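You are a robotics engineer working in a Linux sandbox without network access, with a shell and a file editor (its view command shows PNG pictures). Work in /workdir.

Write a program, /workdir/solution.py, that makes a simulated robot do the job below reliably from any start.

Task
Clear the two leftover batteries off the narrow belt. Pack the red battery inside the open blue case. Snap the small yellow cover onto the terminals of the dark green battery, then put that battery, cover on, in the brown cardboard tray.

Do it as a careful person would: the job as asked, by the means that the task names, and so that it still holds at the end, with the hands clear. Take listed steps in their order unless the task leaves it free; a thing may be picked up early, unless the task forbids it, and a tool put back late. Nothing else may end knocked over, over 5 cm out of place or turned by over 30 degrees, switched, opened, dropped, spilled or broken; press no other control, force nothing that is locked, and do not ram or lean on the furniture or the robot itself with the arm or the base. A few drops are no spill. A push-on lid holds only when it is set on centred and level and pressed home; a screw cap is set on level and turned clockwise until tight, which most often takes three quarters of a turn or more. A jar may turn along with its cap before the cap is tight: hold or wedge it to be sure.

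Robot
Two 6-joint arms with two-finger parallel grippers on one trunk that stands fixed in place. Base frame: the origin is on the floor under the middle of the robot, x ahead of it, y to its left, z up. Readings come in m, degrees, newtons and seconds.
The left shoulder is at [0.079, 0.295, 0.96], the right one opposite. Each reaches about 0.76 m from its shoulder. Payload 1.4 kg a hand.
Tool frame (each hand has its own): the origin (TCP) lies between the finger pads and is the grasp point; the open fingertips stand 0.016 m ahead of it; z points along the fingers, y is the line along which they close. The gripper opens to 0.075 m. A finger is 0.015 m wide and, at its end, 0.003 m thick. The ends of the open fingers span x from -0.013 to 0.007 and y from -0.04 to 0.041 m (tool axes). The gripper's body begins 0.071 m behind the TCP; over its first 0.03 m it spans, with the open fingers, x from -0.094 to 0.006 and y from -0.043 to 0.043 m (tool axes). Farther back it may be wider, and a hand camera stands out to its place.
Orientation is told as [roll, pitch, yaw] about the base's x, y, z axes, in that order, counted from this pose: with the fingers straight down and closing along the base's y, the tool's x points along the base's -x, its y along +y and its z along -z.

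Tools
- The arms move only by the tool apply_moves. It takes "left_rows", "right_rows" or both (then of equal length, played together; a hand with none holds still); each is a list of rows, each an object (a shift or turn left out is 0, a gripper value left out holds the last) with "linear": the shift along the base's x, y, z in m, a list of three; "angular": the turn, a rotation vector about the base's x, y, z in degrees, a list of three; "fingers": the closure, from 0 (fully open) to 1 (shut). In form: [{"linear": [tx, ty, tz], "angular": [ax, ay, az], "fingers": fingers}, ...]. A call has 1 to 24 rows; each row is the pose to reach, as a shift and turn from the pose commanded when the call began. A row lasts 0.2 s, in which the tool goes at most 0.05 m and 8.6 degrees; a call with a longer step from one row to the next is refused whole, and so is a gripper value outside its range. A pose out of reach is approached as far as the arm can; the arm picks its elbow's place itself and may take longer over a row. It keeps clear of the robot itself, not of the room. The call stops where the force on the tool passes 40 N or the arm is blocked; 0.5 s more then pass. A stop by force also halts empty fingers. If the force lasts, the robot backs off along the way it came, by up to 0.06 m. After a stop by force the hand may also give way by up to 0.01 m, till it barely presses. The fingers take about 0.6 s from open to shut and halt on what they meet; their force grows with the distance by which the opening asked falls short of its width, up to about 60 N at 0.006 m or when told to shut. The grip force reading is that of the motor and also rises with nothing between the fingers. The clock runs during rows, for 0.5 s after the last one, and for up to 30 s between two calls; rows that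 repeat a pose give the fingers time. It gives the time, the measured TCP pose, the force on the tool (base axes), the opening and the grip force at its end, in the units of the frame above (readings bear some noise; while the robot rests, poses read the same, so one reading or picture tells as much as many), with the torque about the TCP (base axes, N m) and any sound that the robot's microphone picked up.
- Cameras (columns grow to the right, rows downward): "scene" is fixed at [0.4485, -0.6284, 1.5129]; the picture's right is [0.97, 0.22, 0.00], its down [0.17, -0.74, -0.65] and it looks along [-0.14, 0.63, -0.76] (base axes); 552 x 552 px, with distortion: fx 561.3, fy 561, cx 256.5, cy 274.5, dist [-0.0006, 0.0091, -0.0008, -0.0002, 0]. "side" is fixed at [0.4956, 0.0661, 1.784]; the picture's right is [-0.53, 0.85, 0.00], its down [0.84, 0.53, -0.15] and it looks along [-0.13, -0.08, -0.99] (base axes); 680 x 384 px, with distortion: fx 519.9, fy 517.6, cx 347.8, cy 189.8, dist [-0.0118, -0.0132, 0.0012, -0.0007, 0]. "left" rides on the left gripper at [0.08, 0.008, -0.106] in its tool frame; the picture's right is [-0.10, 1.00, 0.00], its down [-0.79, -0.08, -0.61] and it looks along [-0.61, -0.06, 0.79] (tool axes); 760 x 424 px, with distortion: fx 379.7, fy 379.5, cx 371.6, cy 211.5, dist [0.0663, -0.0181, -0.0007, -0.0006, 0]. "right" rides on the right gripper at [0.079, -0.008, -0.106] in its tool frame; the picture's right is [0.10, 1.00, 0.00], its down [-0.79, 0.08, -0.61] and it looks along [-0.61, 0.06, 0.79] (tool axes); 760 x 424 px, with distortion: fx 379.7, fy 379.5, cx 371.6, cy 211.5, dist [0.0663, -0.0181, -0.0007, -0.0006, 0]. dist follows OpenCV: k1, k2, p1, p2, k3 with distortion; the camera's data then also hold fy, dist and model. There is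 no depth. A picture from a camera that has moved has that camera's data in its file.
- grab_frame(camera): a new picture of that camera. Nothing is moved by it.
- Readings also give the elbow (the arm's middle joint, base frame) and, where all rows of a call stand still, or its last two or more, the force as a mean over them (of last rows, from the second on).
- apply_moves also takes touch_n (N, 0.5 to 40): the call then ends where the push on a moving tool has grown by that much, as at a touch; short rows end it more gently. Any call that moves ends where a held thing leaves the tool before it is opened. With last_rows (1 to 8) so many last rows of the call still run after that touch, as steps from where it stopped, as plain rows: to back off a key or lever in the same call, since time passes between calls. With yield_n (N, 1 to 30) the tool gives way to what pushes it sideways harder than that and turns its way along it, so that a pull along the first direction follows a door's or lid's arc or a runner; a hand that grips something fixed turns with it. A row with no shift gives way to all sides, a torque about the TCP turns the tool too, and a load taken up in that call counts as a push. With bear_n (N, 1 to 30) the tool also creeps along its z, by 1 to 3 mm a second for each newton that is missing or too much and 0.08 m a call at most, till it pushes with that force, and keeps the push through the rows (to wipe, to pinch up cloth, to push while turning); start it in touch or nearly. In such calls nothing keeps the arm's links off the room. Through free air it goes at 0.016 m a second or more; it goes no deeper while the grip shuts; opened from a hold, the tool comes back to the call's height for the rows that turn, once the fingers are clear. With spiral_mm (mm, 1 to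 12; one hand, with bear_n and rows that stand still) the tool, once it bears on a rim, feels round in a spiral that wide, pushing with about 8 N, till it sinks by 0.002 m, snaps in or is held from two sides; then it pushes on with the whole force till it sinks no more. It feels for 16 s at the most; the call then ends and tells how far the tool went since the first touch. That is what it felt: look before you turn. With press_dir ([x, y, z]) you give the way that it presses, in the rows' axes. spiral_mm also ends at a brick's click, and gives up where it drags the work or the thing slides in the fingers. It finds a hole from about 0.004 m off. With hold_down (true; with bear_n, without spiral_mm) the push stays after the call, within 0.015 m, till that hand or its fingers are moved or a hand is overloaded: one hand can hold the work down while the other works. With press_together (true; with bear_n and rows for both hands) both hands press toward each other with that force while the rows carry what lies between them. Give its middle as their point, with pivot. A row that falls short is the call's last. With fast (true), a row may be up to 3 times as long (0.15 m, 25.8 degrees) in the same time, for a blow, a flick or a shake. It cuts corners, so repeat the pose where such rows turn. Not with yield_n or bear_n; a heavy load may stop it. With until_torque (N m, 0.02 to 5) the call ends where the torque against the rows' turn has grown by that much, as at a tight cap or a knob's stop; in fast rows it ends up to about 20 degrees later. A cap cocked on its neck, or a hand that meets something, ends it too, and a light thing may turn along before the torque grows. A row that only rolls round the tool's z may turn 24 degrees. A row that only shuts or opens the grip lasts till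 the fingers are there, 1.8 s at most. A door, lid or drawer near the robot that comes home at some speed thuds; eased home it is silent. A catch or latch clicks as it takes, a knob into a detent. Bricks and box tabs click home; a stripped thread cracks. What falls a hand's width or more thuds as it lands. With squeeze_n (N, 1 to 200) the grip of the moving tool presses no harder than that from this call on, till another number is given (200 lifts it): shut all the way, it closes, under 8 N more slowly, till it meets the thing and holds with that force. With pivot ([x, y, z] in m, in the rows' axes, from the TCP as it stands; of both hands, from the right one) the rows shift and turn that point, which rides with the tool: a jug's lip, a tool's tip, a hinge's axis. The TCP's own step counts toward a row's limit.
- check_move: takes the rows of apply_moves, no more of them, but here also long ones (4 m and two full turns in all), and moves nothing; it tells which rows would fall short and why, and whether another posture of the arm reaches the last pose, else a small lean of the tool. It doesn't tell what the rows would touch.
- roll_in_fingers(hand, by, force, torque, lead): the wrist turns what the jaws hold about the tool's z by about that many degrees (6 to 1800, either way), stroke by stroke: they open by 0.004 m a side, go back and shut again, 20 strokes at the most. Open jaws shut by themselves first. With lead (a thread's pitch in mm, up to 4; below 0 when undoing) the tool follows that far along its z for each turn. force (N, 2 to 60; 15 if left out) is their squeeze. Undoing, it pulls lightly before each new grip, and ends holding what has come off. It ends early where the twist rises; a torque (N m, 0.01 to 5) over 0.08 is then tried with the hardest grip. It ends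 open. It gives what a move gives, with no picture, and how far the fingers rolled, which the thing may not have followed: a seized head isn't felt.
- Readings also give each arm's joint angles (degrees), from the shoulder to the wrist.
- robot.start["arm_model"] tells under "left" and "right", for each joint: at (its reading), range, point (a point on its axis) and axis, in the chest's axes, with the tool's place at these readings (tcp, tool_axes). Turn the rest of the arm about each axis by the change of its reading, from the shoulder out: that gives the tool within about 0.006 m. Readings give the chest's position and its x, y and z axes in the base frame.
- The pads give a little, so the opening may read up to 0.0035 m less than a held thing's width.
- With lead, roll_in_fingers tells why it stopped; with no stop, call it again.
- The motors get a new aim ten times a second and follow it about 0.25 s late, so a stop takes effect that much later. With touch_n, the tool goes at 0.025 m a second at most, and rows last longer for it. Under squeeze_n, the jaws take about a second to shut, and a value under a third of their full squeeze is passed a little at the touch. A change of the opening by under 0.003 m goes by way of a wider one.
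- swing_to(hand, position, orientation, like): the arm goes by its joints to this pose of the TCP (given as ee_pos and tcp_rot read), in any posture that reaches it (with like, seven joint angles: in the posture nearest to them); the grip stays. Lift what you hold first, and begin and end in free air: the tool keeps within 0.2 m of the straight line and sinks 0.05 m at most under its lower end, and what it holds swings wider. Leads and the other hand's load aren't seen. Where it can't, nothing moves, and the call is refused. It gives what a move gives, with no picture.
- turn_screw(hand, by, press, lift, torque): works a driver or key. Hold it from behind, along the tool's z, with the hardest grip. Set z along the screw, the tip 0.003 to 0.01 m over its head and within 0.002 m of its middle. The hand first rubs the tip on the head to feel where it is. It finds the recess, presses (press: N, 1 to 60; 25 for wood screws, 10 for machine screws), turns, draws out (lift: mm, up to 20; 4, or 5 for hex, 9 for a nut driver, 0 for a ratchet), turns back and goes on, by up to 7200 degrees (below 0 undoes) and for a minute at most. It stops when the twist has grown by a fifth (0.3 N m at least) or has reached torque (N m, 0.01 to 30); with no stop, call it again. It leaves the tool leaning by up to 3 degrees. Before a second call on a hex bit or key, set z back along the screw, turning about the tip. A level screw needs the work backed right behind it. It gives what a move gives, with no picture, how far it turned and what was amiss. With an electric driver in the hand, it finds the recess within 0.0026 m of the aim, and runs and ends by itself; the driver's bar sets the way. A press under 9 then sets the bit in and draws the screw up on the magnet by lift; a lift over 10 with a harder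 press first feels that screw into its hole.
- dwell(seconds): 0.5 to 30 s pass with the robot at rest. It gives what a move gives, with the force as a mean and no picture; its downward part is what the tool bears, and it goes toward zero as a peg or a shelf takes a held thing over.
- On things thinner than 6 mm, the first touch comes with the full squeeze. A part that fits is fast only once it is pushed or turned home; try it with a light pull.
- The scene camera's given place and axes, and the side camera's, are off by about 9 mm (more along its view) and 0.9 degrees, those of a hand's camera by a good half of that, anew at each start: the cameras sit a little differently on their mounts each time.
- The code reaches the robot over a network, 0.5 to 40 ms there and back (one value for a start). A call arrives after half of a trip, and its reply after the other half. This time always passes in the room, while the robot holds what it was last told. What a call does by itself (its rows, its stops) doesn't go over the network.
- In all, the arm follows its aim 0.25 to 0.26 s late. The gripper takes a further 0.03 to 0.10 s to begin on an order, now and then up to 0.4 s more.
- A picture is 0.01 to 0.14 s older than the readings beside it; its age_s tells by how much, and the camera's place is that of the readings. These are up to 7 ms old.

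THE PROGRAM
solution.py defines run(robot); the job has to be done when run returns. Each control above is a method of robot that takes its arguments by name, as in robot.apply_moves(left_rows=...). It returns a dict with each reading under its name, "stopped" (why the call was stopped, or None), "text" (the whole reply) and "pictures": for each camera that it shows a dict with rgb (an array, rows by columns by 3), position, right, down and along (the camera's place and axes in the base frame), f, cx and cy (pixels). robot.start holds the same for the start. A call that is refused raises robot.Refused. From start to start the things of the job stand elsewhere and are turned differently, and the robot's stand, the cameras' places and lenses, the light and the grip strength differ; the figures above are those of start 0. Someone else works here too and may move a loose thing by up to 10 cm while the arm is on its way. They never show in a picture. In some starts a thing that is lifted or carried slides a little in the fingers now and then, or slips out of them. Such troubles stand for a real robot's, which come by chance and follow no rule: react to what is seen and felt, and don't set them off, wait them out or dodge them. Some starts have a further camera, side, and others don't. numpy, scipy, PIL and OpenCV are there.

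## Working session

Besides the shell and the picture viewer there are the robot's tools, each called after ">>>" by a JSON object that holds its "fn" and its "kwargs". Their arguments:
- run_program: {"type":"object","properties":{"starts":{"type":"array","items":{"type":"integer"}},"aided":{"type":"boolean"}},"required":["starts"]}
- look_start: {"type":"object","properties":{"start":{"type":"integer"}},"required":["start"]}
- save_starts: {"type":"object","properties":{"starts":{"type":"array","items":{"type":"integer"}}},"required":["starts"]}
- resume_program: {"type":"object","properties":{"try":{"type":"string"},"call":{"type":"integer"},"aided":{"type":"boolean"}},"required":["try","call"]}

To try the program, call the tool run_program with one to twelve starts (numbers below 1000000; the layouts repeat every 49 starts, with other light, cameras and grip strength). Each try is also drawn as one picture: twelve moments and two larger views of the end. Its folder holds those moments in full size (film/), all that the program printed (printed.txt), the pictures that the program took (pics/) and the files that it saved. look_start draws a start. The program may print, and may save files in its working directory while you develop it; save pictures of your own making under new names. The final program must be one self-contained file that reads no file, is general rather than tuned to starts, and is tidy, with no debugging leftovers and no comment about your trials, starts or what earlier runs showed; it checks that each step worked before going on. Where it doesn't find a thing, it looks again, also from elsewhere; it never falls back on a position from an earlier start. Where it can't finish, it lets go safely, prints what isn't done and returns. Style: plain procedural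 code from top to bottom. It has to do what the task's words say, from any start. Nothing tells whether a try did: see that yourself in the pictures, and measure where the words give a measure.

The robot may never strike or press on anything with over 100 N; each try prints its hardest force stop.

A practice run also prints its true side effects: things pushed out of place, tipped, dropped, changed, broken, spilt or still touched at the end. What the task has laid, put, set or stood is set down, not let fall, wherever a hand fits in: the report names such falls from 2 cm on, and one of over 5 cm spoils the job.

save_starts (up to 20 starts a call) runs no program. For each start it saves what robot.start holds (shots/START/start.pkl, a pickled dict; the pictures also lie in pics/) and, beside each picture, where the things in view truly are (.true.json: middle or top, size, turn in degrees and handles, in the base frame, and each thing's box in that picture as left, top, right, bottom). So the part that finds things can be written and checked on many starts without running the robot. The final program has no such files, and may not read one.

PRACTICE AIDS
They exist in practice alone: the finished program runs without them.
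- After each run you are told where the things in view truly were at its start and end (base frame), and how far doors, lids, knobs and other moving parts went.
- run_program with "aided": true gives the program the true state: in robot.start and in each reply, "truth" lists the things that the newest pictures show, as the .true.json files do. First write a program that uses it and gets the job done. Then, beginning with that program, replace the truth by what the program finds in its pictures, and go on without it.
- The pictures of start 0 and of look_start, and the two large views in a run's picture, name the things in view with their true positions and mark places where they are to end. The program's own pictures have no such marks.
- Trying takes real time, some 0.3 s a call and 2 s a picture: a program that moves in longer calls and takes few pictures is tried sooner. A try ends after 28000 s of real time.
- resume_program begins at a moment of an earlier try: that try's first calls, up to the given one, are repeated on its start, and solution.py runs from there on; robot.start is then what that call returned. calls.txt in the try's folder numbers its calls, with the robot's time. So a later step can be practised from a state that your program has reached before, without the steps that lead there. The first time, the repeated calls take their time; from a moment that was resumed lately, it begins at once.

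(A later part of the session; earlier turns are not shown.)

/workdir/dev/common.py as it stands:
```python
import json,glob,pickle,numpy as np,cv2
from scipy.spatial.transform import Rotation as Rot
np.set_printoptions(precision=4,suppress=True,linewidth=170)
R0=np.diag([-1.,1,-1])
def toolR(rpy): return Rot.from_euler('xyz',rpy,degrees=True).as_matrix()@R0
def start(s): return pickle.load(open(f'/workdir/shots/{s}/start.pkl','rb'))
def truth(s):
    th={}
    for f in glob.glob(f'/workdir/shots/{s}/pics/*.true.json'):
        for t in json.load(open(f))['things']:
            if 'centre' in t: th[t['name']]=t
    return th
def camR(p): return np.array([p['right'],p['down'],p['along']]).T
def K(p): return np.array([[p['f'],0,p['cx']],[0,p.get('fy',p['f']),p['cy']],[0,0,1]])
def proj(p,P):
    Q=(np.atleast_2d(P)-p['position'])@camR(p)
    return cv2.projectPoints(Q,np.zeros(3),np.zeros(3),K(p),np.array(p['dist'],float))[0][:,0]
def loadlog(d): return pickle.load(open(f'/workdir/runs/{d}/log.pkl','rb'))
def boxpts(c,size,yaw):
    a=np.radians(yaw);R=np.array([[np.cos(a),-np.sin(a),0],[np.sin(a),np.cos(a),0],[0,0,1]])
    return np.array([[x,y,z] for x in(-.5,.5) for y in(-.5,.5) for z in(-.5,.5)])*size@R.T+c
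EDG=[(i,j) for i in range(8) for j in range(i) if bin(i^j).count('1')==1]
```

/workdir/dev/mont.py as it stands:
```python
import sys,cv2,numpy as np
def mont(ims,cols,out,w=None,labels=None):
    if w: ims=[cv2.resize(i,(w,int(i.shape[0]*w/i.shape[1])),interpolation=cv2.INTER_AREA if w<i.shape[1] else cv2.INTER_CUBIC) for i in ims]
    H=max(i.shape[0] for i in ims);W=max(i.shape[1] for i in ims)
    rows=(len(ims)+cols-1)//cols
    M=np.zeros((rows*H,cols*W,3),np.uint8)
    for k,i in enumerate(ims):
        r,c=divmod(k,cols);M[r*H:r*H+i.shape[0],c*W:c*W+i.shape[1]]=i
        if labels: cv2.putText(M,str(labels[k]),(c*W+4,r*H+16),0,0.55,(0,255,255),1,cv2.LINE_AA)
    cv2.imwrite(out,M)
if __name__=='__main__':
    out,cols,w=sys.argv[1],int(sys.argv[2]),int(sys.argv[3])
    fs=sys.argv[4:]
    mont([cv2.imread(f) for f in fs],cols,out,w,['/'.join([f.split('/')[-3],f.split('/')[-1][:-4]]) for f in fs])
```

View /workdir/dev/m.png

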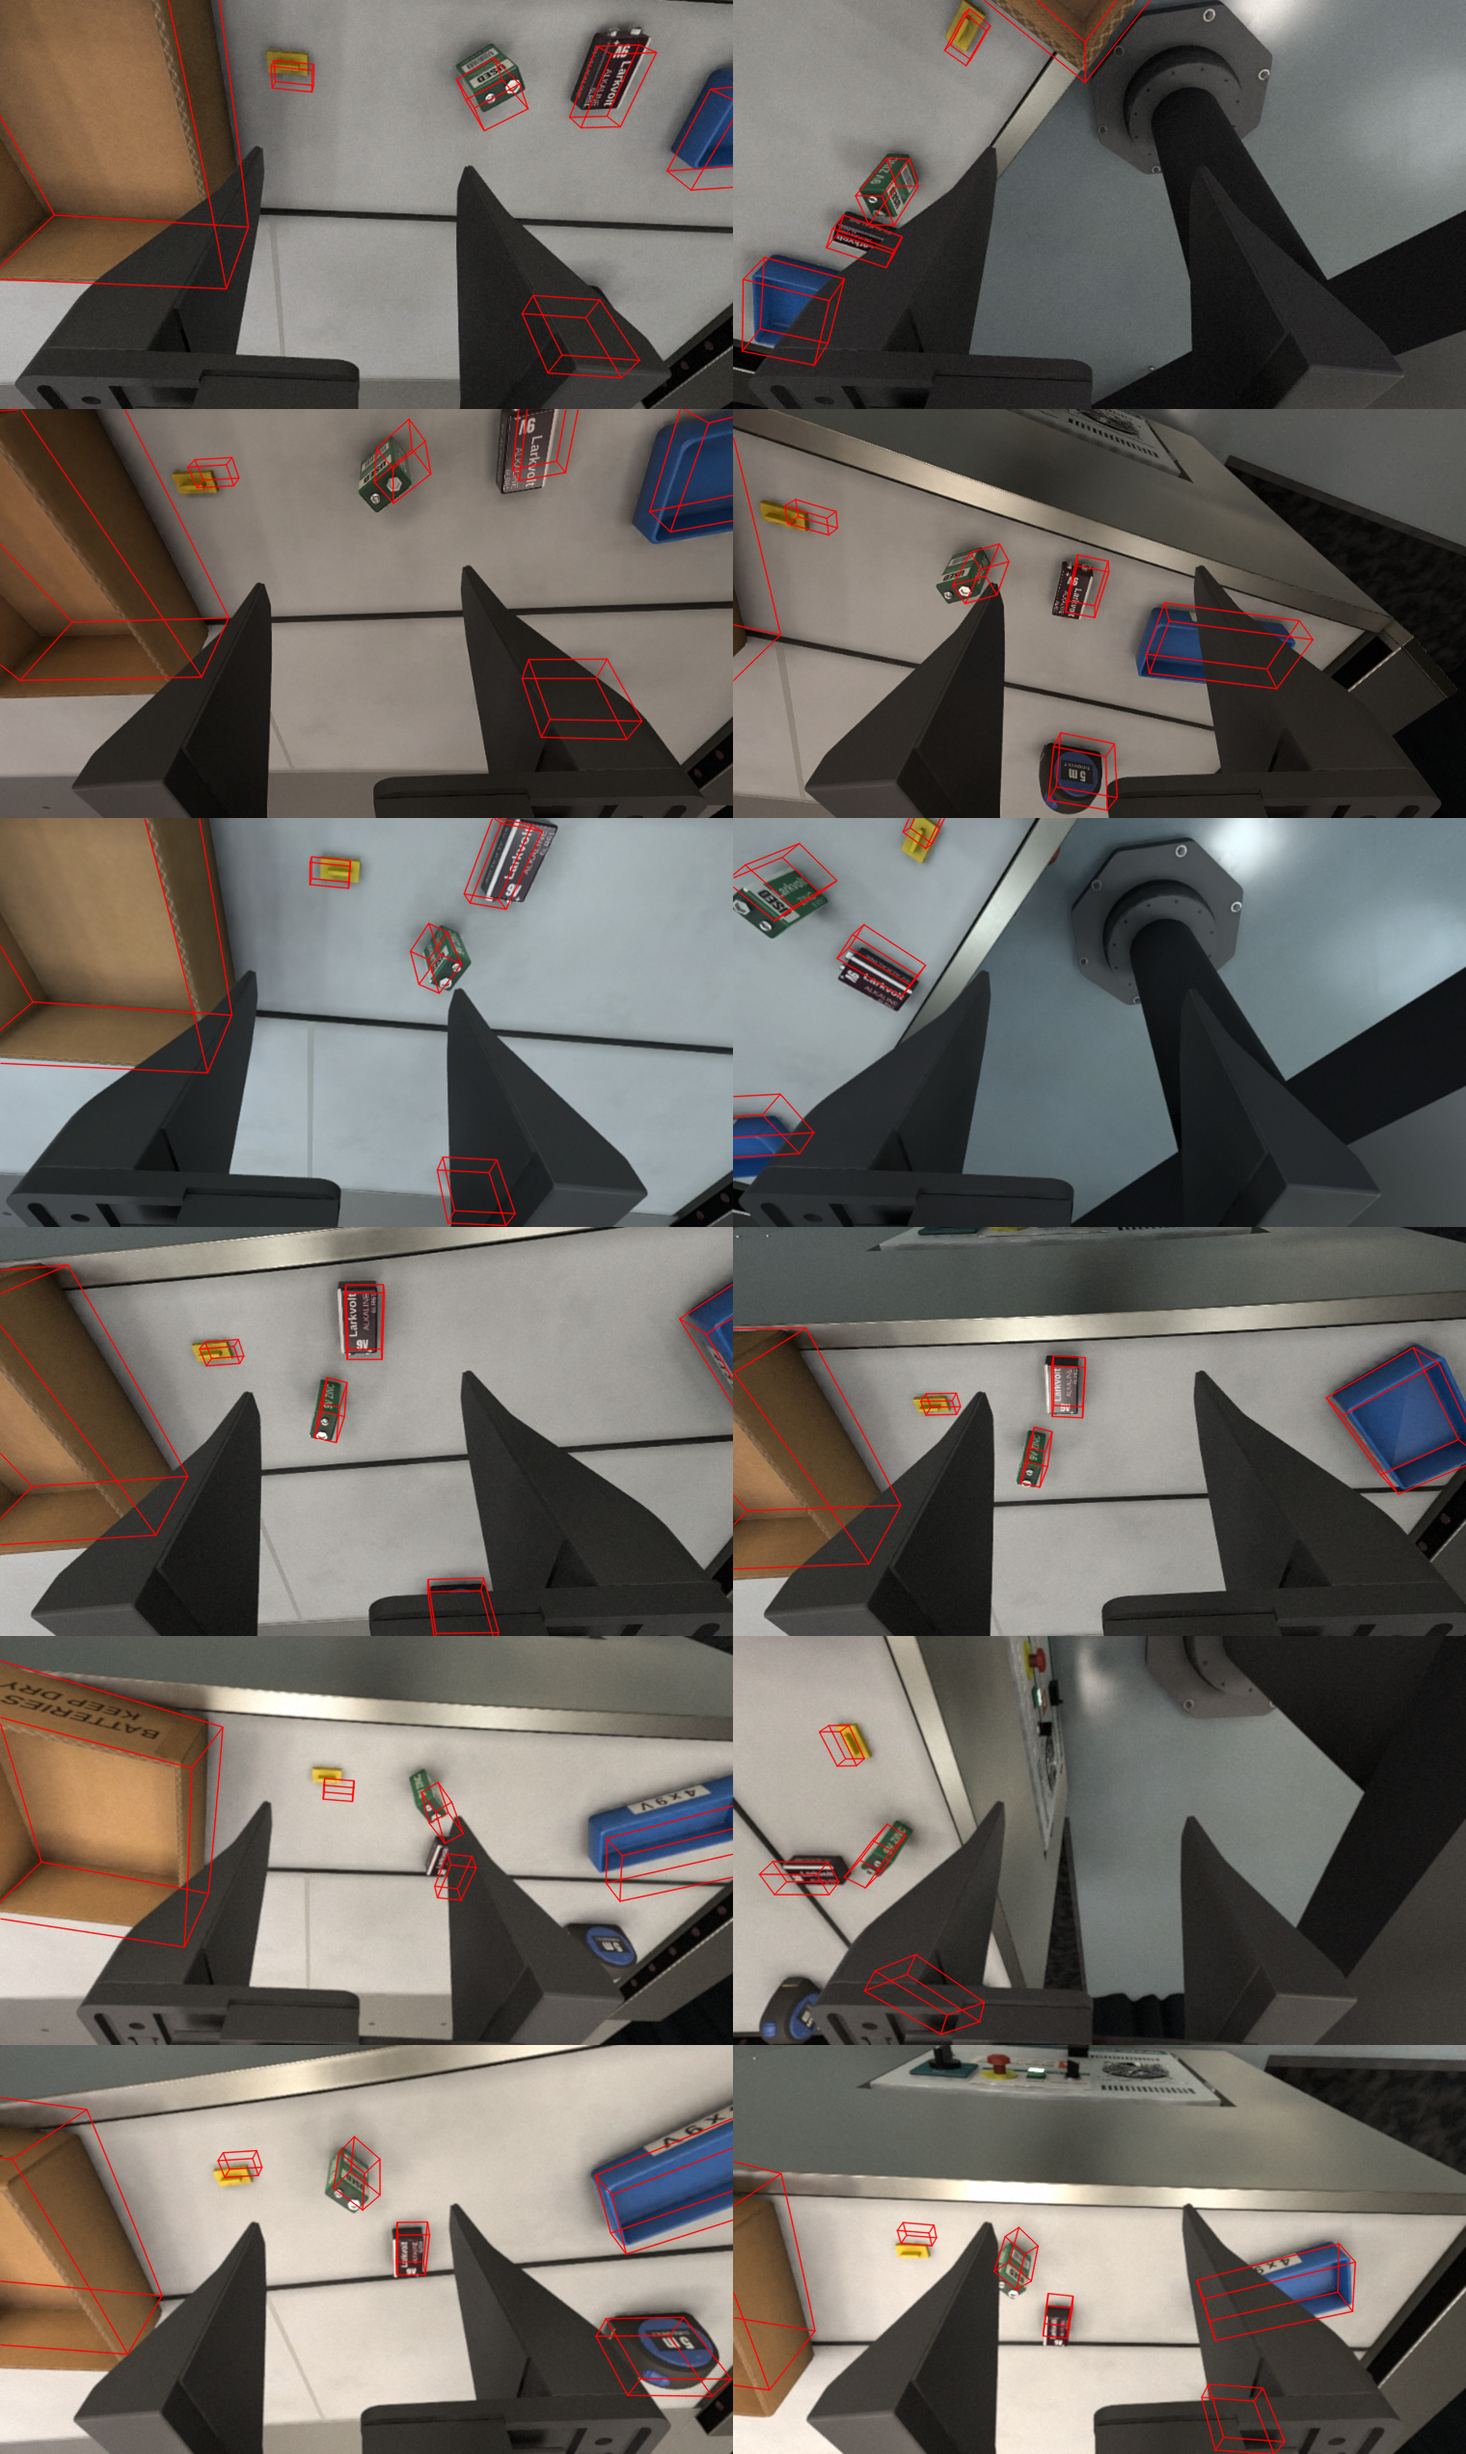

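```bash
cd /workdir && cat > dev/seg.py <<'E'
from common import *
BELT=.735
def rays(p):
    h,w=p['rgb'].shape[:2]
    u,v=np.meshgrid(np.arange(w,dtype=np.float32),np.arange(h,dtype=np.float32))
    n=cv2.undistortPoints(np.stack([u,v],-1).reshape(-1,1,2),K(p),np.array(p['dist'],float)).reshape(h,w,2)
    return np.dstack([n,np.ones((h,w))])
def balanced(p):
    rgb=p['rgb'].astype(np.float32)
    g=np.array([[x,y,BELT] for x in np.linspace(.48,.8,33) for y in np.linspace(-.45,.4,61)])
    Z=(g-p['position'])@camR(p);g=g[np.hypot(Z[:,0],Z[:,1])<1.2*Z[:,2]]
    uv=proj(p,g).round().astype(int);h,w=rgb.shape[:2]
    uv=uv[(uv>=0).all(1)&(uv[:,0]<w)&(uv[:,1]<h)]
    c=rgb[uv[:,1],uv[:,0]]
    m=c.min(1);c=c[m>.8*np.percentile(m,90)]
    wb=np.median(c,0)
    return rgb/wb,wb
E
python3 - <<'E'
import sys; sys.path.insert(0,'dev')
from seg import *
from mont import mont
ims=[]
for s in range(40):
    st=start(s)
    for c in ['scene','side','right','left']:
        p=st['pictures'][c]
        f,wb=balanced(p)
        if s<6: print(s,c,wb)
        tr=json.load(open(f'shots/{s}/pics/000_{c}.true.json'))['things']
        hsv=cv2.cvtColor(cv2.GaussianBlur(f,(0,0),.7),cv2.COLOR_RGB2HSV)
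        for t in tr:
            if 'box' in t:
                l,tp,r,b=t['box'];x=hsv[tp:b+1,l:r+1].reshape(-1,3)
                x=x[x[:,1]>=np.percentile(x[:,1],75)]
                ims.append((t['name'],c,s,*np.median((x+[20,0,0])%[360,9,9]-[20,0,0],0),len(x)))
for n in set(i[0] for i in ims):
    for c in ['scene','side','right','left']:
        a=np.array([i[3:] for i in ims if i[0]==n and i[1]==c])
        if len(a): print(n,c,len(a),'H',np.percentile(a[:,0],[0,10,50,90,100]).round(),'S',np.percentile(a[:,1],[0,10,50,90,100]).round(2),'V',np.percentile(a[:,2],[0,10,50,90,100]).round(2),'n',np.median(a[:,3])*4)
ims=[]
for s in range(40):
    st=start(s)
    for c in ['scene','side']:
        p=st['pictures'][c];f,wb=balanced(p)
        for t in json.load(open(f'shots/{s}/pics/000_{c}.true.json'))['things']:
            if t['name']=='block battery':
                l,tp,r,b=t['box'];x,y=(l+r)//2,(tp+b)//2
                ims.append(cv2.resize(np.clip(cv2.getRectSubPix(f,(56,56),(x,y))[:,:,::-1]*190,0,255).astype(np.uint8),None,fx=3,fy=3,interpolation=cv2.INTER_CUBIC))
mont(ims,10,'dev/m.png')
E
```

```text
0 scene [161. 156. 156.]
0 side [182. 174. 175.]
0 right [199. 197. 198.]
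0 left [178. 175. 174.]Traceback (most recent call last):
  File "<stdin>", line 16, in <module>
    return _quantile_unchecked(
        a, q, axis, out, overwrite_input, method, keepdims, weights)
    return _ureduce(a,
                    func=_quantile_ureduce_func,
    ...<5 lines>...
                    overwrite_input=overwrite_input,
                    method=method)
    r = func(a, **kwargs)
    result = _quantile(arr,
                       quantiles=q,
    ...<2 lines>...
                       out=out,
                       weights=wgt)
    slices_having_nans = np.isnan(arr[-1, ...])
                                  ~~~^^^^^^^^^
IndexError: index -1 is out of bounds for axis 0 with size 0
```

View /workdir/dev/m.png

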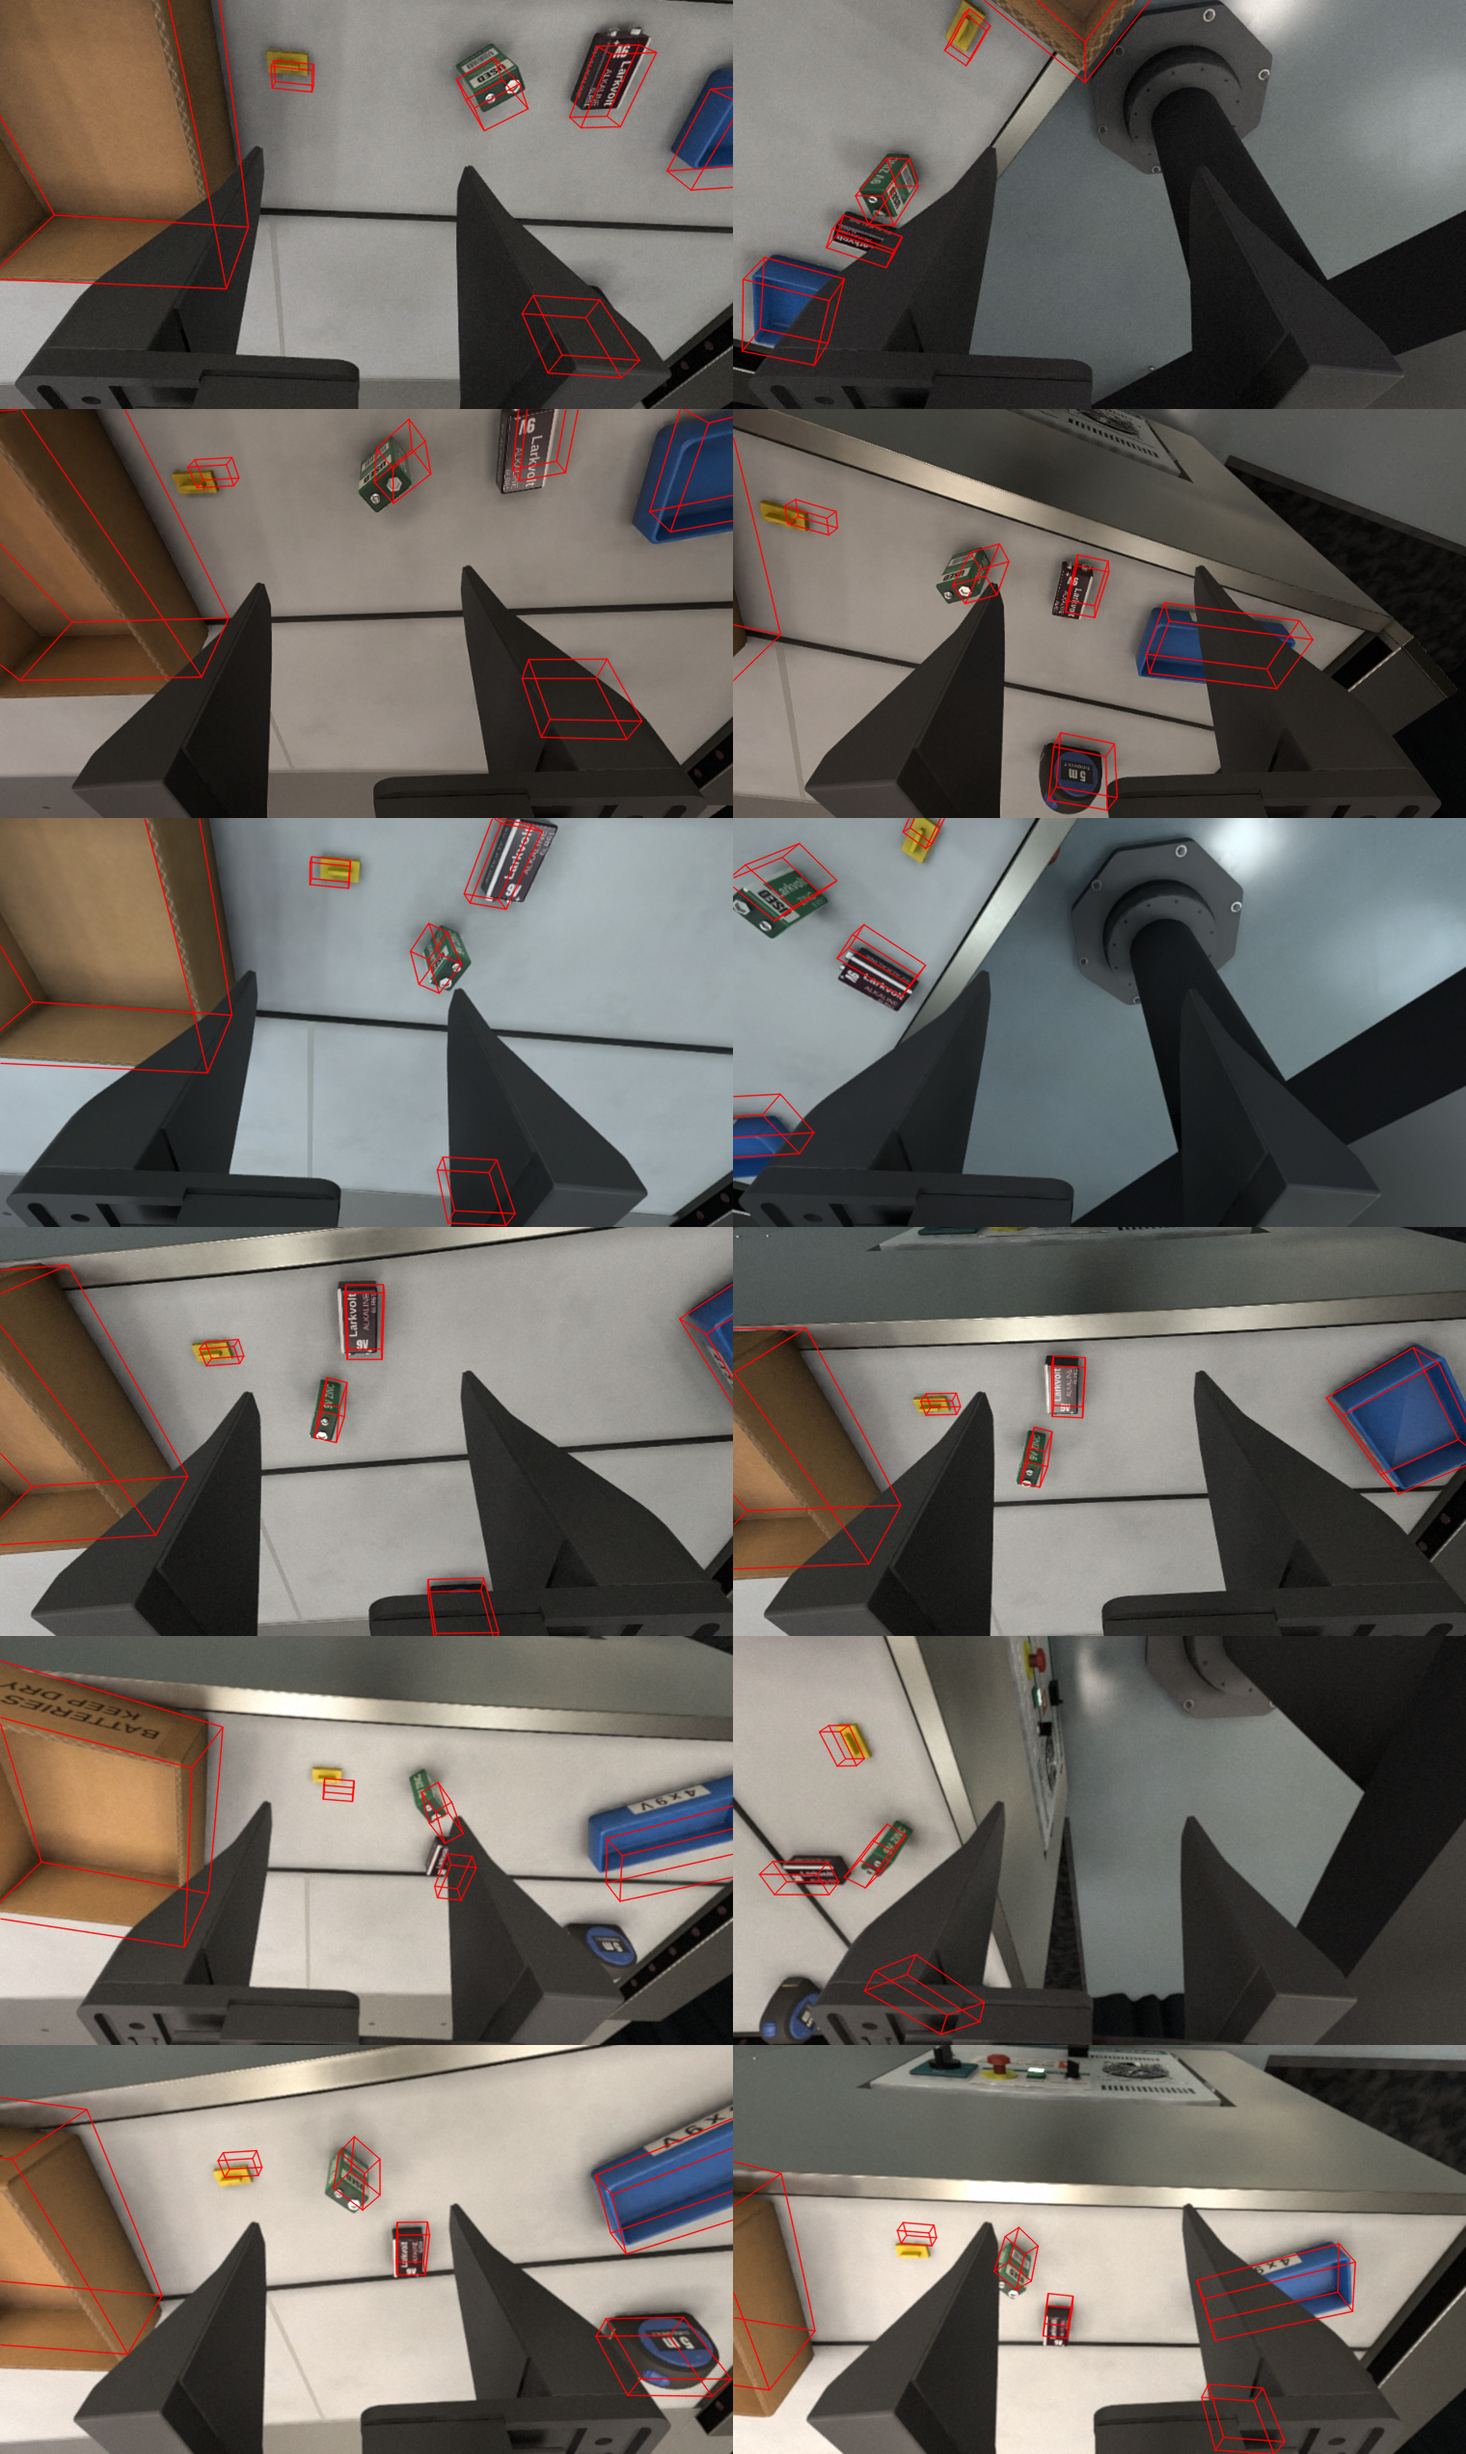

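```bash
cd /workdir && rm dev/m.png; python3 - <<'E'
import sys; sys.path.insert(0,'dev')
from seg import *
from mont import mont
ims=[]
for s in range(40):
    st=start(s)
    for c in ['scene','side','right','left']:
        p=st['pictures'][c]
        f,wb=balanced(p)
        tr=json.load(open(f'shots/{s}/pics/000_{c}.true.json'))['things']
        hsv=cv2.cvtColor(cv2.GaussianBlur(f,(0,0),.7),cv2.COLOR_RGB2HSV)
        for t in tr:
            if 'box' in t:
                l,tp,r,b=np.maximum(0,t['box']);x=hsv[tp:b+1,l:r+1].reshape(-1,3)
                if len(x)<4: continue
                x=x[x[:,1]>=np.percentile(x[:,1],75)]
                ims.append((t['name'],c,s,*np.median((x+[80,0,0])%[360,9,9]-[80,0,0],0),len(x)))
for n in set(i[0] for i in ims):
    for c in ['scene','side','right']:
        a=np.array([i[3:] for i in ims if i[0]==n and i[1]==c])
        if len(a): print(n,c,len(a),'H',np.percentile(a[:,0],[0,10,50,90,100]).round(),'S',np.percentile(a[:,1],[0,10,50,90,100]).round(2),'V',np.percentile(a[:,2],[0,10,50,90,100]).round(2),'n',np.median(a[:,3])*4)
ims=[]
for s in range(40):
    st=start(s)
    for c in ['scene','side']:
        p=st['pictures'][c];f,wb=balanced(p)
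        for t in json.load(open(f'shots/{s}/pics/000_{c}.true.json'))['things']:
            if t['name']=='block battery':
                l,tp,r,b=t['box'];x,y=(l+r)//2,(tp+b)//2
                ims.append(cv2.resize(np.clip(cv2.getRectSubPix(f.astype(np.float32),(50,50),(x,y))[:,:,::-1]*190,0,255).astype(np.uint8),None,fx=2,fy=2,interpolation=cv2.INTER_CUBIC))
mont(ims,12,'dev/m.png')
E
```

```text
used battery scene 40 H [126. 130. 133. 137. 139.] S [0.16 0.18 0.25 0.3  0.32] V [0.36 0.39 0.42 0.47 0.48] n 486.0
used battery side 40 H [104. 114. 124. 134. 138.] S [0.07 0.08 0.1  0.13 0.14] V [0.42 0.47 0.52 0.59 0.61] n 172.0
used battery right 34 H [ 40. 127. 133. 137. 141.] S [0.13 0.2  0.26 0.33 0.37] V [0.24 0.4  0.45 0.49 0.54] n 1026.0
shipping tray scene 39 H [28. 29. 29. 30. 30.] S [0.47 0.49 0.51 0.54 0.56] V [0.49 0.54 0.6  0.68 0.78] n 15916.0
shipping tray side 39 H [29. 29. 29. 29. 30.] S [0.47 0.48 0.49 0.51 0.52] V [0.54 0.59 0.66 0.74 0.8 ] n 9116.0
shipping tray right 39 H [29. 29. 30. 31. 31.] S [0.49 0.5  0.51 0.54 0.55] V [0.54 0.57 0.61 0.67 0.72] n 38352.0
terminal cover scene 38 H [46. 47. 47. 48. 48.] S [0.63 0.66 0.71 0.77 0.8 ] V [0.68 0.75 0.88 0.99 1.06] n 184.0
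terminal cover side 40 H [45. 46. 47. 48. 48.] S [0.49 0.54 0.62 0.68 0.72] V [0.85 0.95 1.01 1.08 1.15] n 112.0
terminal cover right 40 H [46. 47. 47. 48. 48.] S [0.72 0.76 0.77 0.81 0.82] V [0.7  0.75 0.9  0.98 1.04] n 336.0
tape measure scene 8 H [224. 224. 225. 225. 225.] S [0.14 0.17 0.3  0.38 0.41] V [0.31 0.39 0.45 0.51 0.54] n 2304.0
tape measure side 8 H [225. 225. 226. 228. 228.] S [0.18 0.18 0.19 0.21 0.24] V [0.4  0.43 0.45 0.49 0.5 ] n 776.0
tape measure right 4 H [ 39.  94. 223. 224. 224.] S [0.14 0.21 0.41 0.44 0.44] V [0.32 0.34 0.44 0.54 0.56] n 2862.0
block battery scene 40 H [-23. -15. -10.  -2.  18.] S [0.08 0.14 0.19 0.27 0.3 ] V [0.19 0.32 0.39 0.46 0.56] n 754.0
block battery side 40 H [-31. -17. -11.  -5.   5.] S [0.04 0.06 0.13 0.23 0.28] V [0.34 0.4  0.53 0.74 0.88] n 360.0
block battery right 33 H [-25. -20. -13.   5.  31.] S [0.06 0.12 0.22 0.3  0.41] V [0.22 0.26 0.34 0.39 0.71] n 1508.0
battery case scene 37 H [216. 217. 217. 218. 219.] S [0.56 0.61 0.68 0.73 0.77] V [0.48 0.52 0.59 0.7  0.78] n 4420.0
battery case side 37 H [217. 218. 219. 220. 220.] S [0.51 0.52 0.57 0.65 0.7 ] V [0.63 0.67 0.71 0.75 0.83] n 2244.0
battery case right 37 H [216. 216. 217. 217. 219.] S [0.59 0.68 0.73 0.77 0.79] V [0.48 0.55 0.61 0.69 0.74] n 9164.0
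```

View /workdir/dev/m.png

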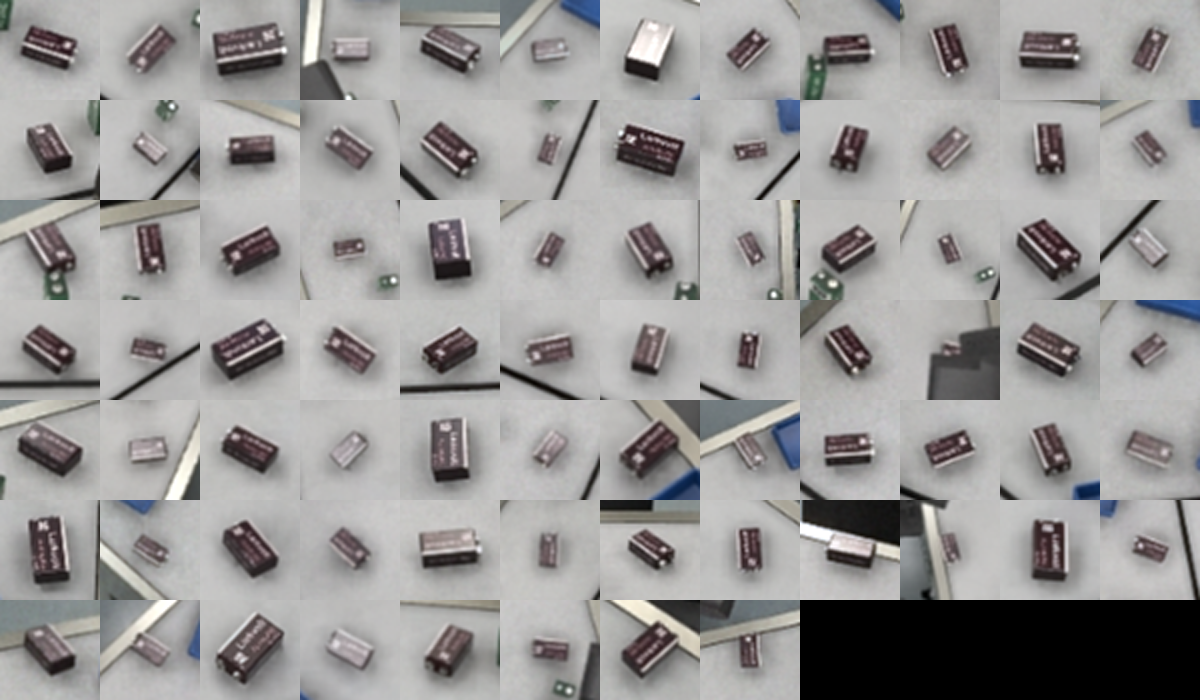

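```bash
cd /workdir && cat > dev/ba.py <<'E'
from seg import *
from scipy.ndimage import map_coordinates
NAMES={'terminal cover':'cover','used battery':'green','block battery':'red','battery case':'case','shipping tray':'tray'}
def prism(L,W,z0,z1,r=0,x0=0,n=4,bev=0):
    out=[]
    lv=[(z0,0),(z1,0)] if not bev else [(z0,bev),(z0+.3*bev,.3*bev),(z0+bev,0),(z1-bev,0),(z1-.3*bev,.3*bev),(z1,bev)]
    for z,b in lv:
        for k,(sx,sy) in enumerate([(1,1),(-1,1),(-1,-1),(1,-1)]):
            for a in (np.linspace(0,np.pi/2,n) if r else [0])+np.array(k*np.pi/2):
                out.append([x0+sx*(L/2-r-b)+r*np.cos(a),sy*(W/2-r-b)+r*np.sin(a),z])
    return np.array(out)*1e-3
SH=dict(cover=[26,14,4.5,15,3,12,0],green=[26.5,17.5,45,1.5,.5,0],red=[26.5,45,17.5,1.5,.5,0],case=[128,66,26,3,0],tray=[200,160,70,0],line=[6,0])
def parts(n,s):
    if n=='cover': return [prism(s[0],s[1],0,s[2]),prism(s[3],s[4],s[2],s[5])]
    if n=='green': return [prism(s[0],s[1],0,s[2],s[3],bev=s[4]),prism(23,10,45,49,4)]
    if n=='red': return [prism(s[0],s[2],-24.2,-24.2+s[1],s[3],bev=s[4])[:,[0,2,1]]*[1,-1,1]+[0,0,s[2]/2e3],prism(23,10,20,25,4)[:,[0,2,1]]*[1,-1,1]+[0,0,s[2]/2e3]]
    if n=='case': return [prism(s[0],s[1],0,s[2],s[3])]
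    if n=='tray': return [prism(s[0],s[1],0,s[2])]
    if n=='line': return [np.array([[-s[0]/2e3,-.5,0],[-s[0]/2e3,.35,0],[s[0]/2e3,.35,0],[s[0]/2e3,-.5,0]])]
def place(V,o):
    a=o[2];R=np.array([[np.cos(a),-np.sin(a),0],[np.sin(a),np.cos(a),0],[0,0,1]])
    if len(o)>3: return V@R.T@Rot.from_rotvec([o[4],o[5],0]).as_matrix().T+[o[0],o[1],BELT+o[3]]
    return V@R.T+[o[0],o[1],BELT]
def pr(p,R,t,P):
    Q=(P-t)@R;x=Q[...,0]/Q[...,2];y=Q[...,1]/Q[...,2];r=np.minimum(x*x+y*y,2);k1,k2,p1,p2,k3=p['dist']
    g=1+r*(k1+r*(k2+r*k3))
    return np.stack([p['f']*(x*g+2*p1*x*y+p2*(r+2*x*x))+p['cx'],p['fy']*(y*g+p1*(r+2*y*y)+2*p2*x*y)+p['cy']],-1)
SIG=dict(cover=[.5,.5,-1],green=[-1,.3,0],red=[0,-1,0],case=[-1,0,1],tray=[1,0,-1],line=[-.33,-.34,-.33])
def classes(f):
    hsv=cv2.cvtColor(cv2.GaussianBlur(f.astype(np.float32),(0,0),1.),cv2.COLOR_RGB2HSV);H,Sa,V=np.moveaxis(hsv,-1,0)
    return dict(cover=(abs(H-48)<8)&(Sa>.5)&(V>.25),green=(abs(H-138)<30)&(Sa>.15)&(Sa*V>.04),case=(abs(H-217)<12)&(Sa>.4),tray=(abs(H-29)<9)&(Sa>.35),
        red=(V<.55),line=(V<.5)&(Sa<.3),belt=(Sa<.16)&(V>.5))
def measure(v,n,o,w,sh=SH):
    p=v['p'];R,t=v['R'],v['t']
    ps=parts(n,sh[n]);W=[place(x,o) for x in ps];out=[]
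    off=np.cumsum([0]+[len(x) for x in ps])
    # hull in a pinhole looking straight down
    flat=[((x-t)[:,:2]/(t[2]-x[:,2:])*1000).astype(np.float32) for x in W]
    hulls=[cv2.convexHull(x,returnPoints=False)[:,0] for x in flat]
    I=[];J=[];U=[]
    for k in range(len(ps) if n=='cover' else 1):
        h=hulls[k]
        for i,j in zip(h,np.roll(h,-1)):
            a,b=W[k][i],W[k][j];ua,ub=[(x-t)/np.linalg.norm(x-t) for x in(a,b)];L=np.arccos(np.clip(ua@ub,-1,1))*p['f']
            if L<8: continue
            for u in np.linspace(3/L,1-3/L,int(L/(3 if n in('cover','green','red') else 10))+1):
                P=a+(b-a)*u;q=(P-t)[:2]/(t[2]-P[2])*1000
                if any(cv2.pointPolygonTest(flat[m][hulls[m]],(float(q[0]),float(q[1])),True)>-5 for m in range(len(ps)) if m!=k): continue
                I.append(i+off[k]);J.append(j+off[k]);U.append(u)
    if not I: return None
    I,J,U=map(np.array,(I,J,U));A=np.vstack(W);P=A[I]+(A[J]-A[I])*U[:,None]
    Q=(P-t)@R;ok=np.hypot(Q[:,0],Q[:,1])<1.2*Q[:,2]
    uv=pr(p,R,t,P);d=pr(p,R,t,P+(A[J]-A[I])*1e-3)-uv;d/=np.linalg.norm(d,axis=1)[:,None]
    N=np.stack([-d[:,1],d[:,0]],1)
    Hh,Ww=v['f'].shape[:2]
    ok&=(uv>4).all(1)&(uv<[Ww-5,Hh-5]).all(1)
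    I,J,U,uv,N=[x[ok] for x in(I,J,U,uv,N)]
    if not len(I): return None
    ts=np.arange(-w-3,w+3.01,.5);G=uv[:,None]+N[:,None]*ts[None,:,None]
    sig=v['f']@np.array(SIG[n],np.float32);T=np.stack([N[:,1],-N[:,0]],1)[:,None]
    s=sum(map_coordinates(sig,[(G+k*T)[...,1],(G+k*T)[...,0]],order=1,mode='nearest') for k in(-1,0,1))/3
    ins=map_coordinates(v['c'][n],[G[...,1],G[...,0]],order=0);outs=map_coordinates(v['c']['belt'],[G[...,1],G[...,0]],order=0)
    from scipy.ndimage import gaussian_filter1d
    g=-gaussian_filter1d(s,1.6,axis=1,order=1)*2
    sc=g*np.roll(ins,4,1)*np.roll(outs,-6,1)*(g>=np.roll(g,1,1))*(g>=np.roll(g,-1,1));sc[:,:6]=0;sc[:,-6:]=0
    k=sc.argmax(1);r=np.arange(len(k));ok=sc[r,k]>.03
    k=np.clip(k,1,len(ts)-2)
    a,b,c=g[r,k-1],g[r,k],g[r,k+1];dt=ts[k]+.25*(a-c)/np.minimum(a-2*b+c,-1e-9)
    if ok.sum()<4: return None
    return I[ok],J[ok],U[ok],(uv+N*dt[:,None])[ok],N[ok]
def resid(p,R,t,A,m,bias):
    I,J,U,uv,N=m;P=A[I]+(A[J]-A[I])*U[:,None]
    return ((pr(p,R,t,P)-uv)*N).sum(1)+bias
def load(d):
    vs=[]
    for x in loadlog(d):
        if x[0]!='pic' or x[1] not in('left','right'): continue
        p=x[2];f,wb=balanced(p)
        vs.append(dict(p=p,h=x[1],r=x[3],wb=wb,R=camR(p),t=p['position'].copy(),truth={NAMES[t['name']]:t for t in x[4] if 'centre' in t and t['name'] in NAMES}))
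    for h in('left','right'):
        hv=[v for v in vs if v['h']==h]
        if not hv: continue
        w=np.median([v['wb']/v['wb'].mean() for v in hv],0)
        for v in hv: v['f']=(v['p']['rgb']/(w*v['wb'].mean())).astype(np.float16);v['c']=classes(v['f'])
    return vs
def draw(v,objs,sh=SH,z=1):
    im=cv2.resize(v['p']['rgb'][:,:,::-1],None,fx=z,fy=z,interpolation=cv2.INTER_CUBIC)
    for n,m in v['m'].items():
        A=place(np.vstack(parts(n,sh[n])),objs[n]);I,J,U,uv,N=m
        for a,b in zip(pr(v['p'],v['R'],v['t'],A[I]+(A[J]-A[I])*U[:,None]),uv):
            cv2.circle(im,tuple((((a+.5)*z-.5)*16).astype(int)),16,(0,0,255),-1,cv2.LINE_AA,4);cv2.circle(im,tuple((((b+.5)*z-.5)*16).astype(int)),16,(0,255,0),-1,cv2.LINE_AA,4)
    return im
E
cat > dev/ba1.py <<'E'
from ba import *
from scipy.optimize import least_squares
import sys
def init(d):
    vs=load(d);objs={}
    for v in vs[::-1]:
        for n,t in v['truth'].items(): objs.setdefault(n,np.array([*t['centre'][:2],np.radians(t['yaw']),0,0,0]))
    for v in vs:
        p=v['p'];R0_,t0=v['R'].copy(),v['t'].copy()
        v['use']=[n for n in objs if not(n in v['truth'] and np.hypot(*(objs[n][:2]-v['truth'][n]['centre'][:2]))>.003)]
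        # coarse: shift by mask correlation
        sc=0
        for n in('cover','green','case','tray'):
            A=place(parts(n,SH[n])[0],objs[n]);A=(A[:,None,None]+(A[None,:,None]-A[:,None,None])*np.linspace(0,1,9)[:,None]).reshape(-1,3)
            Q=(A-t0)@R0_;A=A[np.hypot(Q[:,0],Q[:,1])<1.4*Q[:,2]]
            if len(A)<3: continue
            m=np.zeros((424+120,760+120),np.float32);cv2.fillConvexPoly(m,cv2.convexHull((pr(p,R0_,t0,A)+60).astype(np.int32)),1)
            c=v['c'][n].astype(np.float32)
            sc=sc+cv2.matchTemplate(m,c,cv2.TM_CCORR)/(max(m.sum(),c.sum())+300)
        k=np.array(np.unravel_index(sc.argmax(),sc.shape))[::-1]-60
        v['R']=R0_@Rot.from_rotvec([-k[1]/400,k[0]/420,0]).as_matrix()
        for w,fs in((14,5),(10,3),(6,2),(4,1),(3,.7)):
            ms={n:measure(v,n,objs[n],w) for n in v['use'] if n!='red' or w<7};v['m']=ms={n:m for n,m in ms.items() if m}
            As={n:place(np.vstack(parts(n,SH[n])),objs[n]) for n in ms}
            def fun(x):
                R=Rot.from_rotvec(x[:3]).as_matrix()@R0_
                return np.concatenate([resid(p,R,t0+x[3:],As[n],m,0) for n,m in ms.items()]+[x[:3]/.06*fs,x[3:]/.012*fs]*3)
            x=least_squares(fun,np.r_[Rot.from_matrix(v['R']@R0_.T).as_rotvec(),v['t']-t0],loss='soft_l1',f_scale=fs).x
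            v['R']=Rot.from_rotvec(x[:3]).as_matrix()@R0_;v['t']=t0+x[3:]
    xs=np.arange(.5,.75,.001);ys=np.linspace(-.1,.1,30);prof=[]
    for v in vs[:6]:
        G=pr(v['p'],v['R'],v['t'],np.array([[[x,y,BELT] for y in ys] for x in xs]))
        prof.append(np.percentile(map_coordinates(v['f'][...,1].astype(float),[G[...,1],G[...,0]],order=1),85,axis=1))
    objs['line']=np.array([xs[np.mean(prof,0).argmin()],0,0,0,0,0]);print(d,objs['line'],objs['cover'])
    for v in vs:
        v['use'].append('line')
    return vs,objs
def solve(sets,sh,fs,free_shape=True):
    idx={};n=0
    for k in sh: idx[k]=n;n+=len(sh[k])
    for si,(vs,objs) in enumerate(sets):
        for k in objs: idx[si,k]=n;n+=6
        for vi in range(len(vs)): idx[si,vi]=n;n+=6
    H=np.zeros((n,n));g=np.zeros(n);allr={}
    Vs={k:np.vstack(parts(k,sh[k])) for k in sh}
    dV={k:[np.vstack(parts(k,np.array(sh[k],float)+np.eye(len(sh[k]))[i]*.01)) for i in range(len(sh[k])-1)] for k in sh}
    for si,(vs,objs) in enumerate(sets):
        for vi,v in enumerate(vs):
            p,R,t=v['p'],v['R'],v['t']
            for k,m in v['m'].items():
                A=place(Vs[k],objs[k]);b=sh[k][-1];r=resid(p,R,t,A,m,b);e=1e-6
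                Jm=[(resid(p,Rot.from_rotvec(x*e).as_matrix()@R,t,A,m,b)-r)/e for x in np.eye(3)]+[(resid(p,R,t+x*e,A,m,b)-r)/e for x in np.eye(3)]
                Jm+=[(resid(p,R,t,place(Vs[k],objs[k]+x*e),m,b)-r)/e for x in np.eye(6)]
                Jm+=[(resid(p,R,t,place(x,objs[k]),m,b)-r)/.01 for x in dV[k]]+[np.ones(len(r))]
                Jm=np.array(Jm).T;ii=np.r_[idx[si,vi]+np.arange(6),idx[si,k]+np.arange(6),idx[k]+np.arange(len(sh[k]))]
                w=1/(1+(r/fs)**2)/.5**2
                H[np.ix_(ii,ii)]+=Jm.T@(Jm*w[:,None]);g[ii]+=Jm.T@(w*r);allr.setdefault(k,[]).append(r)
            ii=idx[si,vi]+np.arange(6);w=1/np.array([.06]*3+[.012]*3)**2
            H[ii,ii]+=w;g[ii]+=w*np.r_[Rot.from_matrix(R@camR(p).T).as_rotvec(),t-p['position']]
            v['H']=H[np.ix_(ii,ii)].copy()
        for k in objs:
            ii=idx[si,k]+np.arange(6);sg=np.array([3e-4,3e-4,.005,5e-5,.003,.003])
            if k=='line': sg=np.array([.01,1e-5,.003,5e-4,1e-4,1e-4])
            if k in('tray','case'): sg[3]=4e-4
            if k=='cover': sg[4:]=1e-4
            H[ii,ii]+=1/sg**2;g[ii]+=(objs[k]-O0[si][k])/sg**2
    for k in sh:
        ii=idx[k]+np.arange(len(sh[k]));w=1 if free_shape else 1e8;H[ii,ii]+=w;g[ii]+=(np.array(sh[k])-SH0[k])*(w==1)
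    dx=-np.linalg.solve(H,g)
    for k in sh: sh[k]=np.array(sh[k])+dx[idx[k]:idx[k]+len(sh[k])]
    for si,(vs,objs) in enumerate(sets):
        for k in objs: objs[k]=objs[k]+dx[idx[si,k]:idx[si,k]+6]
        for vi,v in enumerate(vs):
            x=dx[idx[si,vi]:idx[si,vi]+6];v['R']=Rot.from_rotvec(x[:3]).as_matrix()@v['R'];v['t']=v['t']+x[3:]
    print({k:(len(np.concatenate(r)),np.median(abs(np.concatenate(r))).round(2).item()) for k,r in allr.items()})
if __name__=='__main__':
    ds=sys.argv[2:]
    sets=[init(d) for d in ds]
    O0=[{k:o.copy() for k,o in s[1].items()} for s in sets];SH0={k:np.array(s) for k,s in SH.items()}
    for it,(w,fs) in enumerate(((8,3),(6,2),(4,1),(3,.7),(3,.5),(2,.5))):
        for vs,objs in sets:
            for v in vs:
                ms={n:measure(v,n,objs[n],w) for n in v['use']};v['m']={n:m for n,m in ms.items() if m}
        for _ in range(2): solve(sets,SH,fs,it>0)
    for k in SH: print(k,SH[k])
    for vs,objs in sets:
        for k in objs: print(k,objs[k]*[1,1,57.3,1e3,57.3,57.3])
    from mont import mont
    mont([draw(sets[i][0][j],sets[i][1]) for i,j in((0,1),(1,3),(2,30),(3,8))],2,'/workdir/dev/m.png')
    for vs,objs in sets:
        for v in vs: del v['f'],v['c'];v['p']={k:x for k,x in v['p'].items() if k!='rgb'}
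    pickle.dump((ds,sets,SH),open(sys.argv[1],'wb'))
E
cd dev && time python3 ba1.py ba1.pkl 004_start0 004_start1 004_start12 004_start17
```

```text
Traceback (most recent call last):
  File "/workdir/dev/ba1.py", line 78, in <module>
    sets=[init(d) for d in ds]
          ~~~~^^^
  File "/workdir/dev/ba1.py", line 5, in init
    vs=load(d);objs={}
  File "/workdir/dev/ba.py", line 78, in load
    p=x[2];f,wb=balanced(p)
                ~~~~~~~~^^^
  File "/workdir/dev/seg.py", line 15, in balanced
    m=c.min(1);c=c[m>.8*np.percentile(m,90)]
                        ~~~~~~~~~~~~~^^^^^^
IndexError: index -1 is out of bounds for axis 0 with size 0

real	0m0.553s
user	0m0.603s
sys	0m0.103s
```

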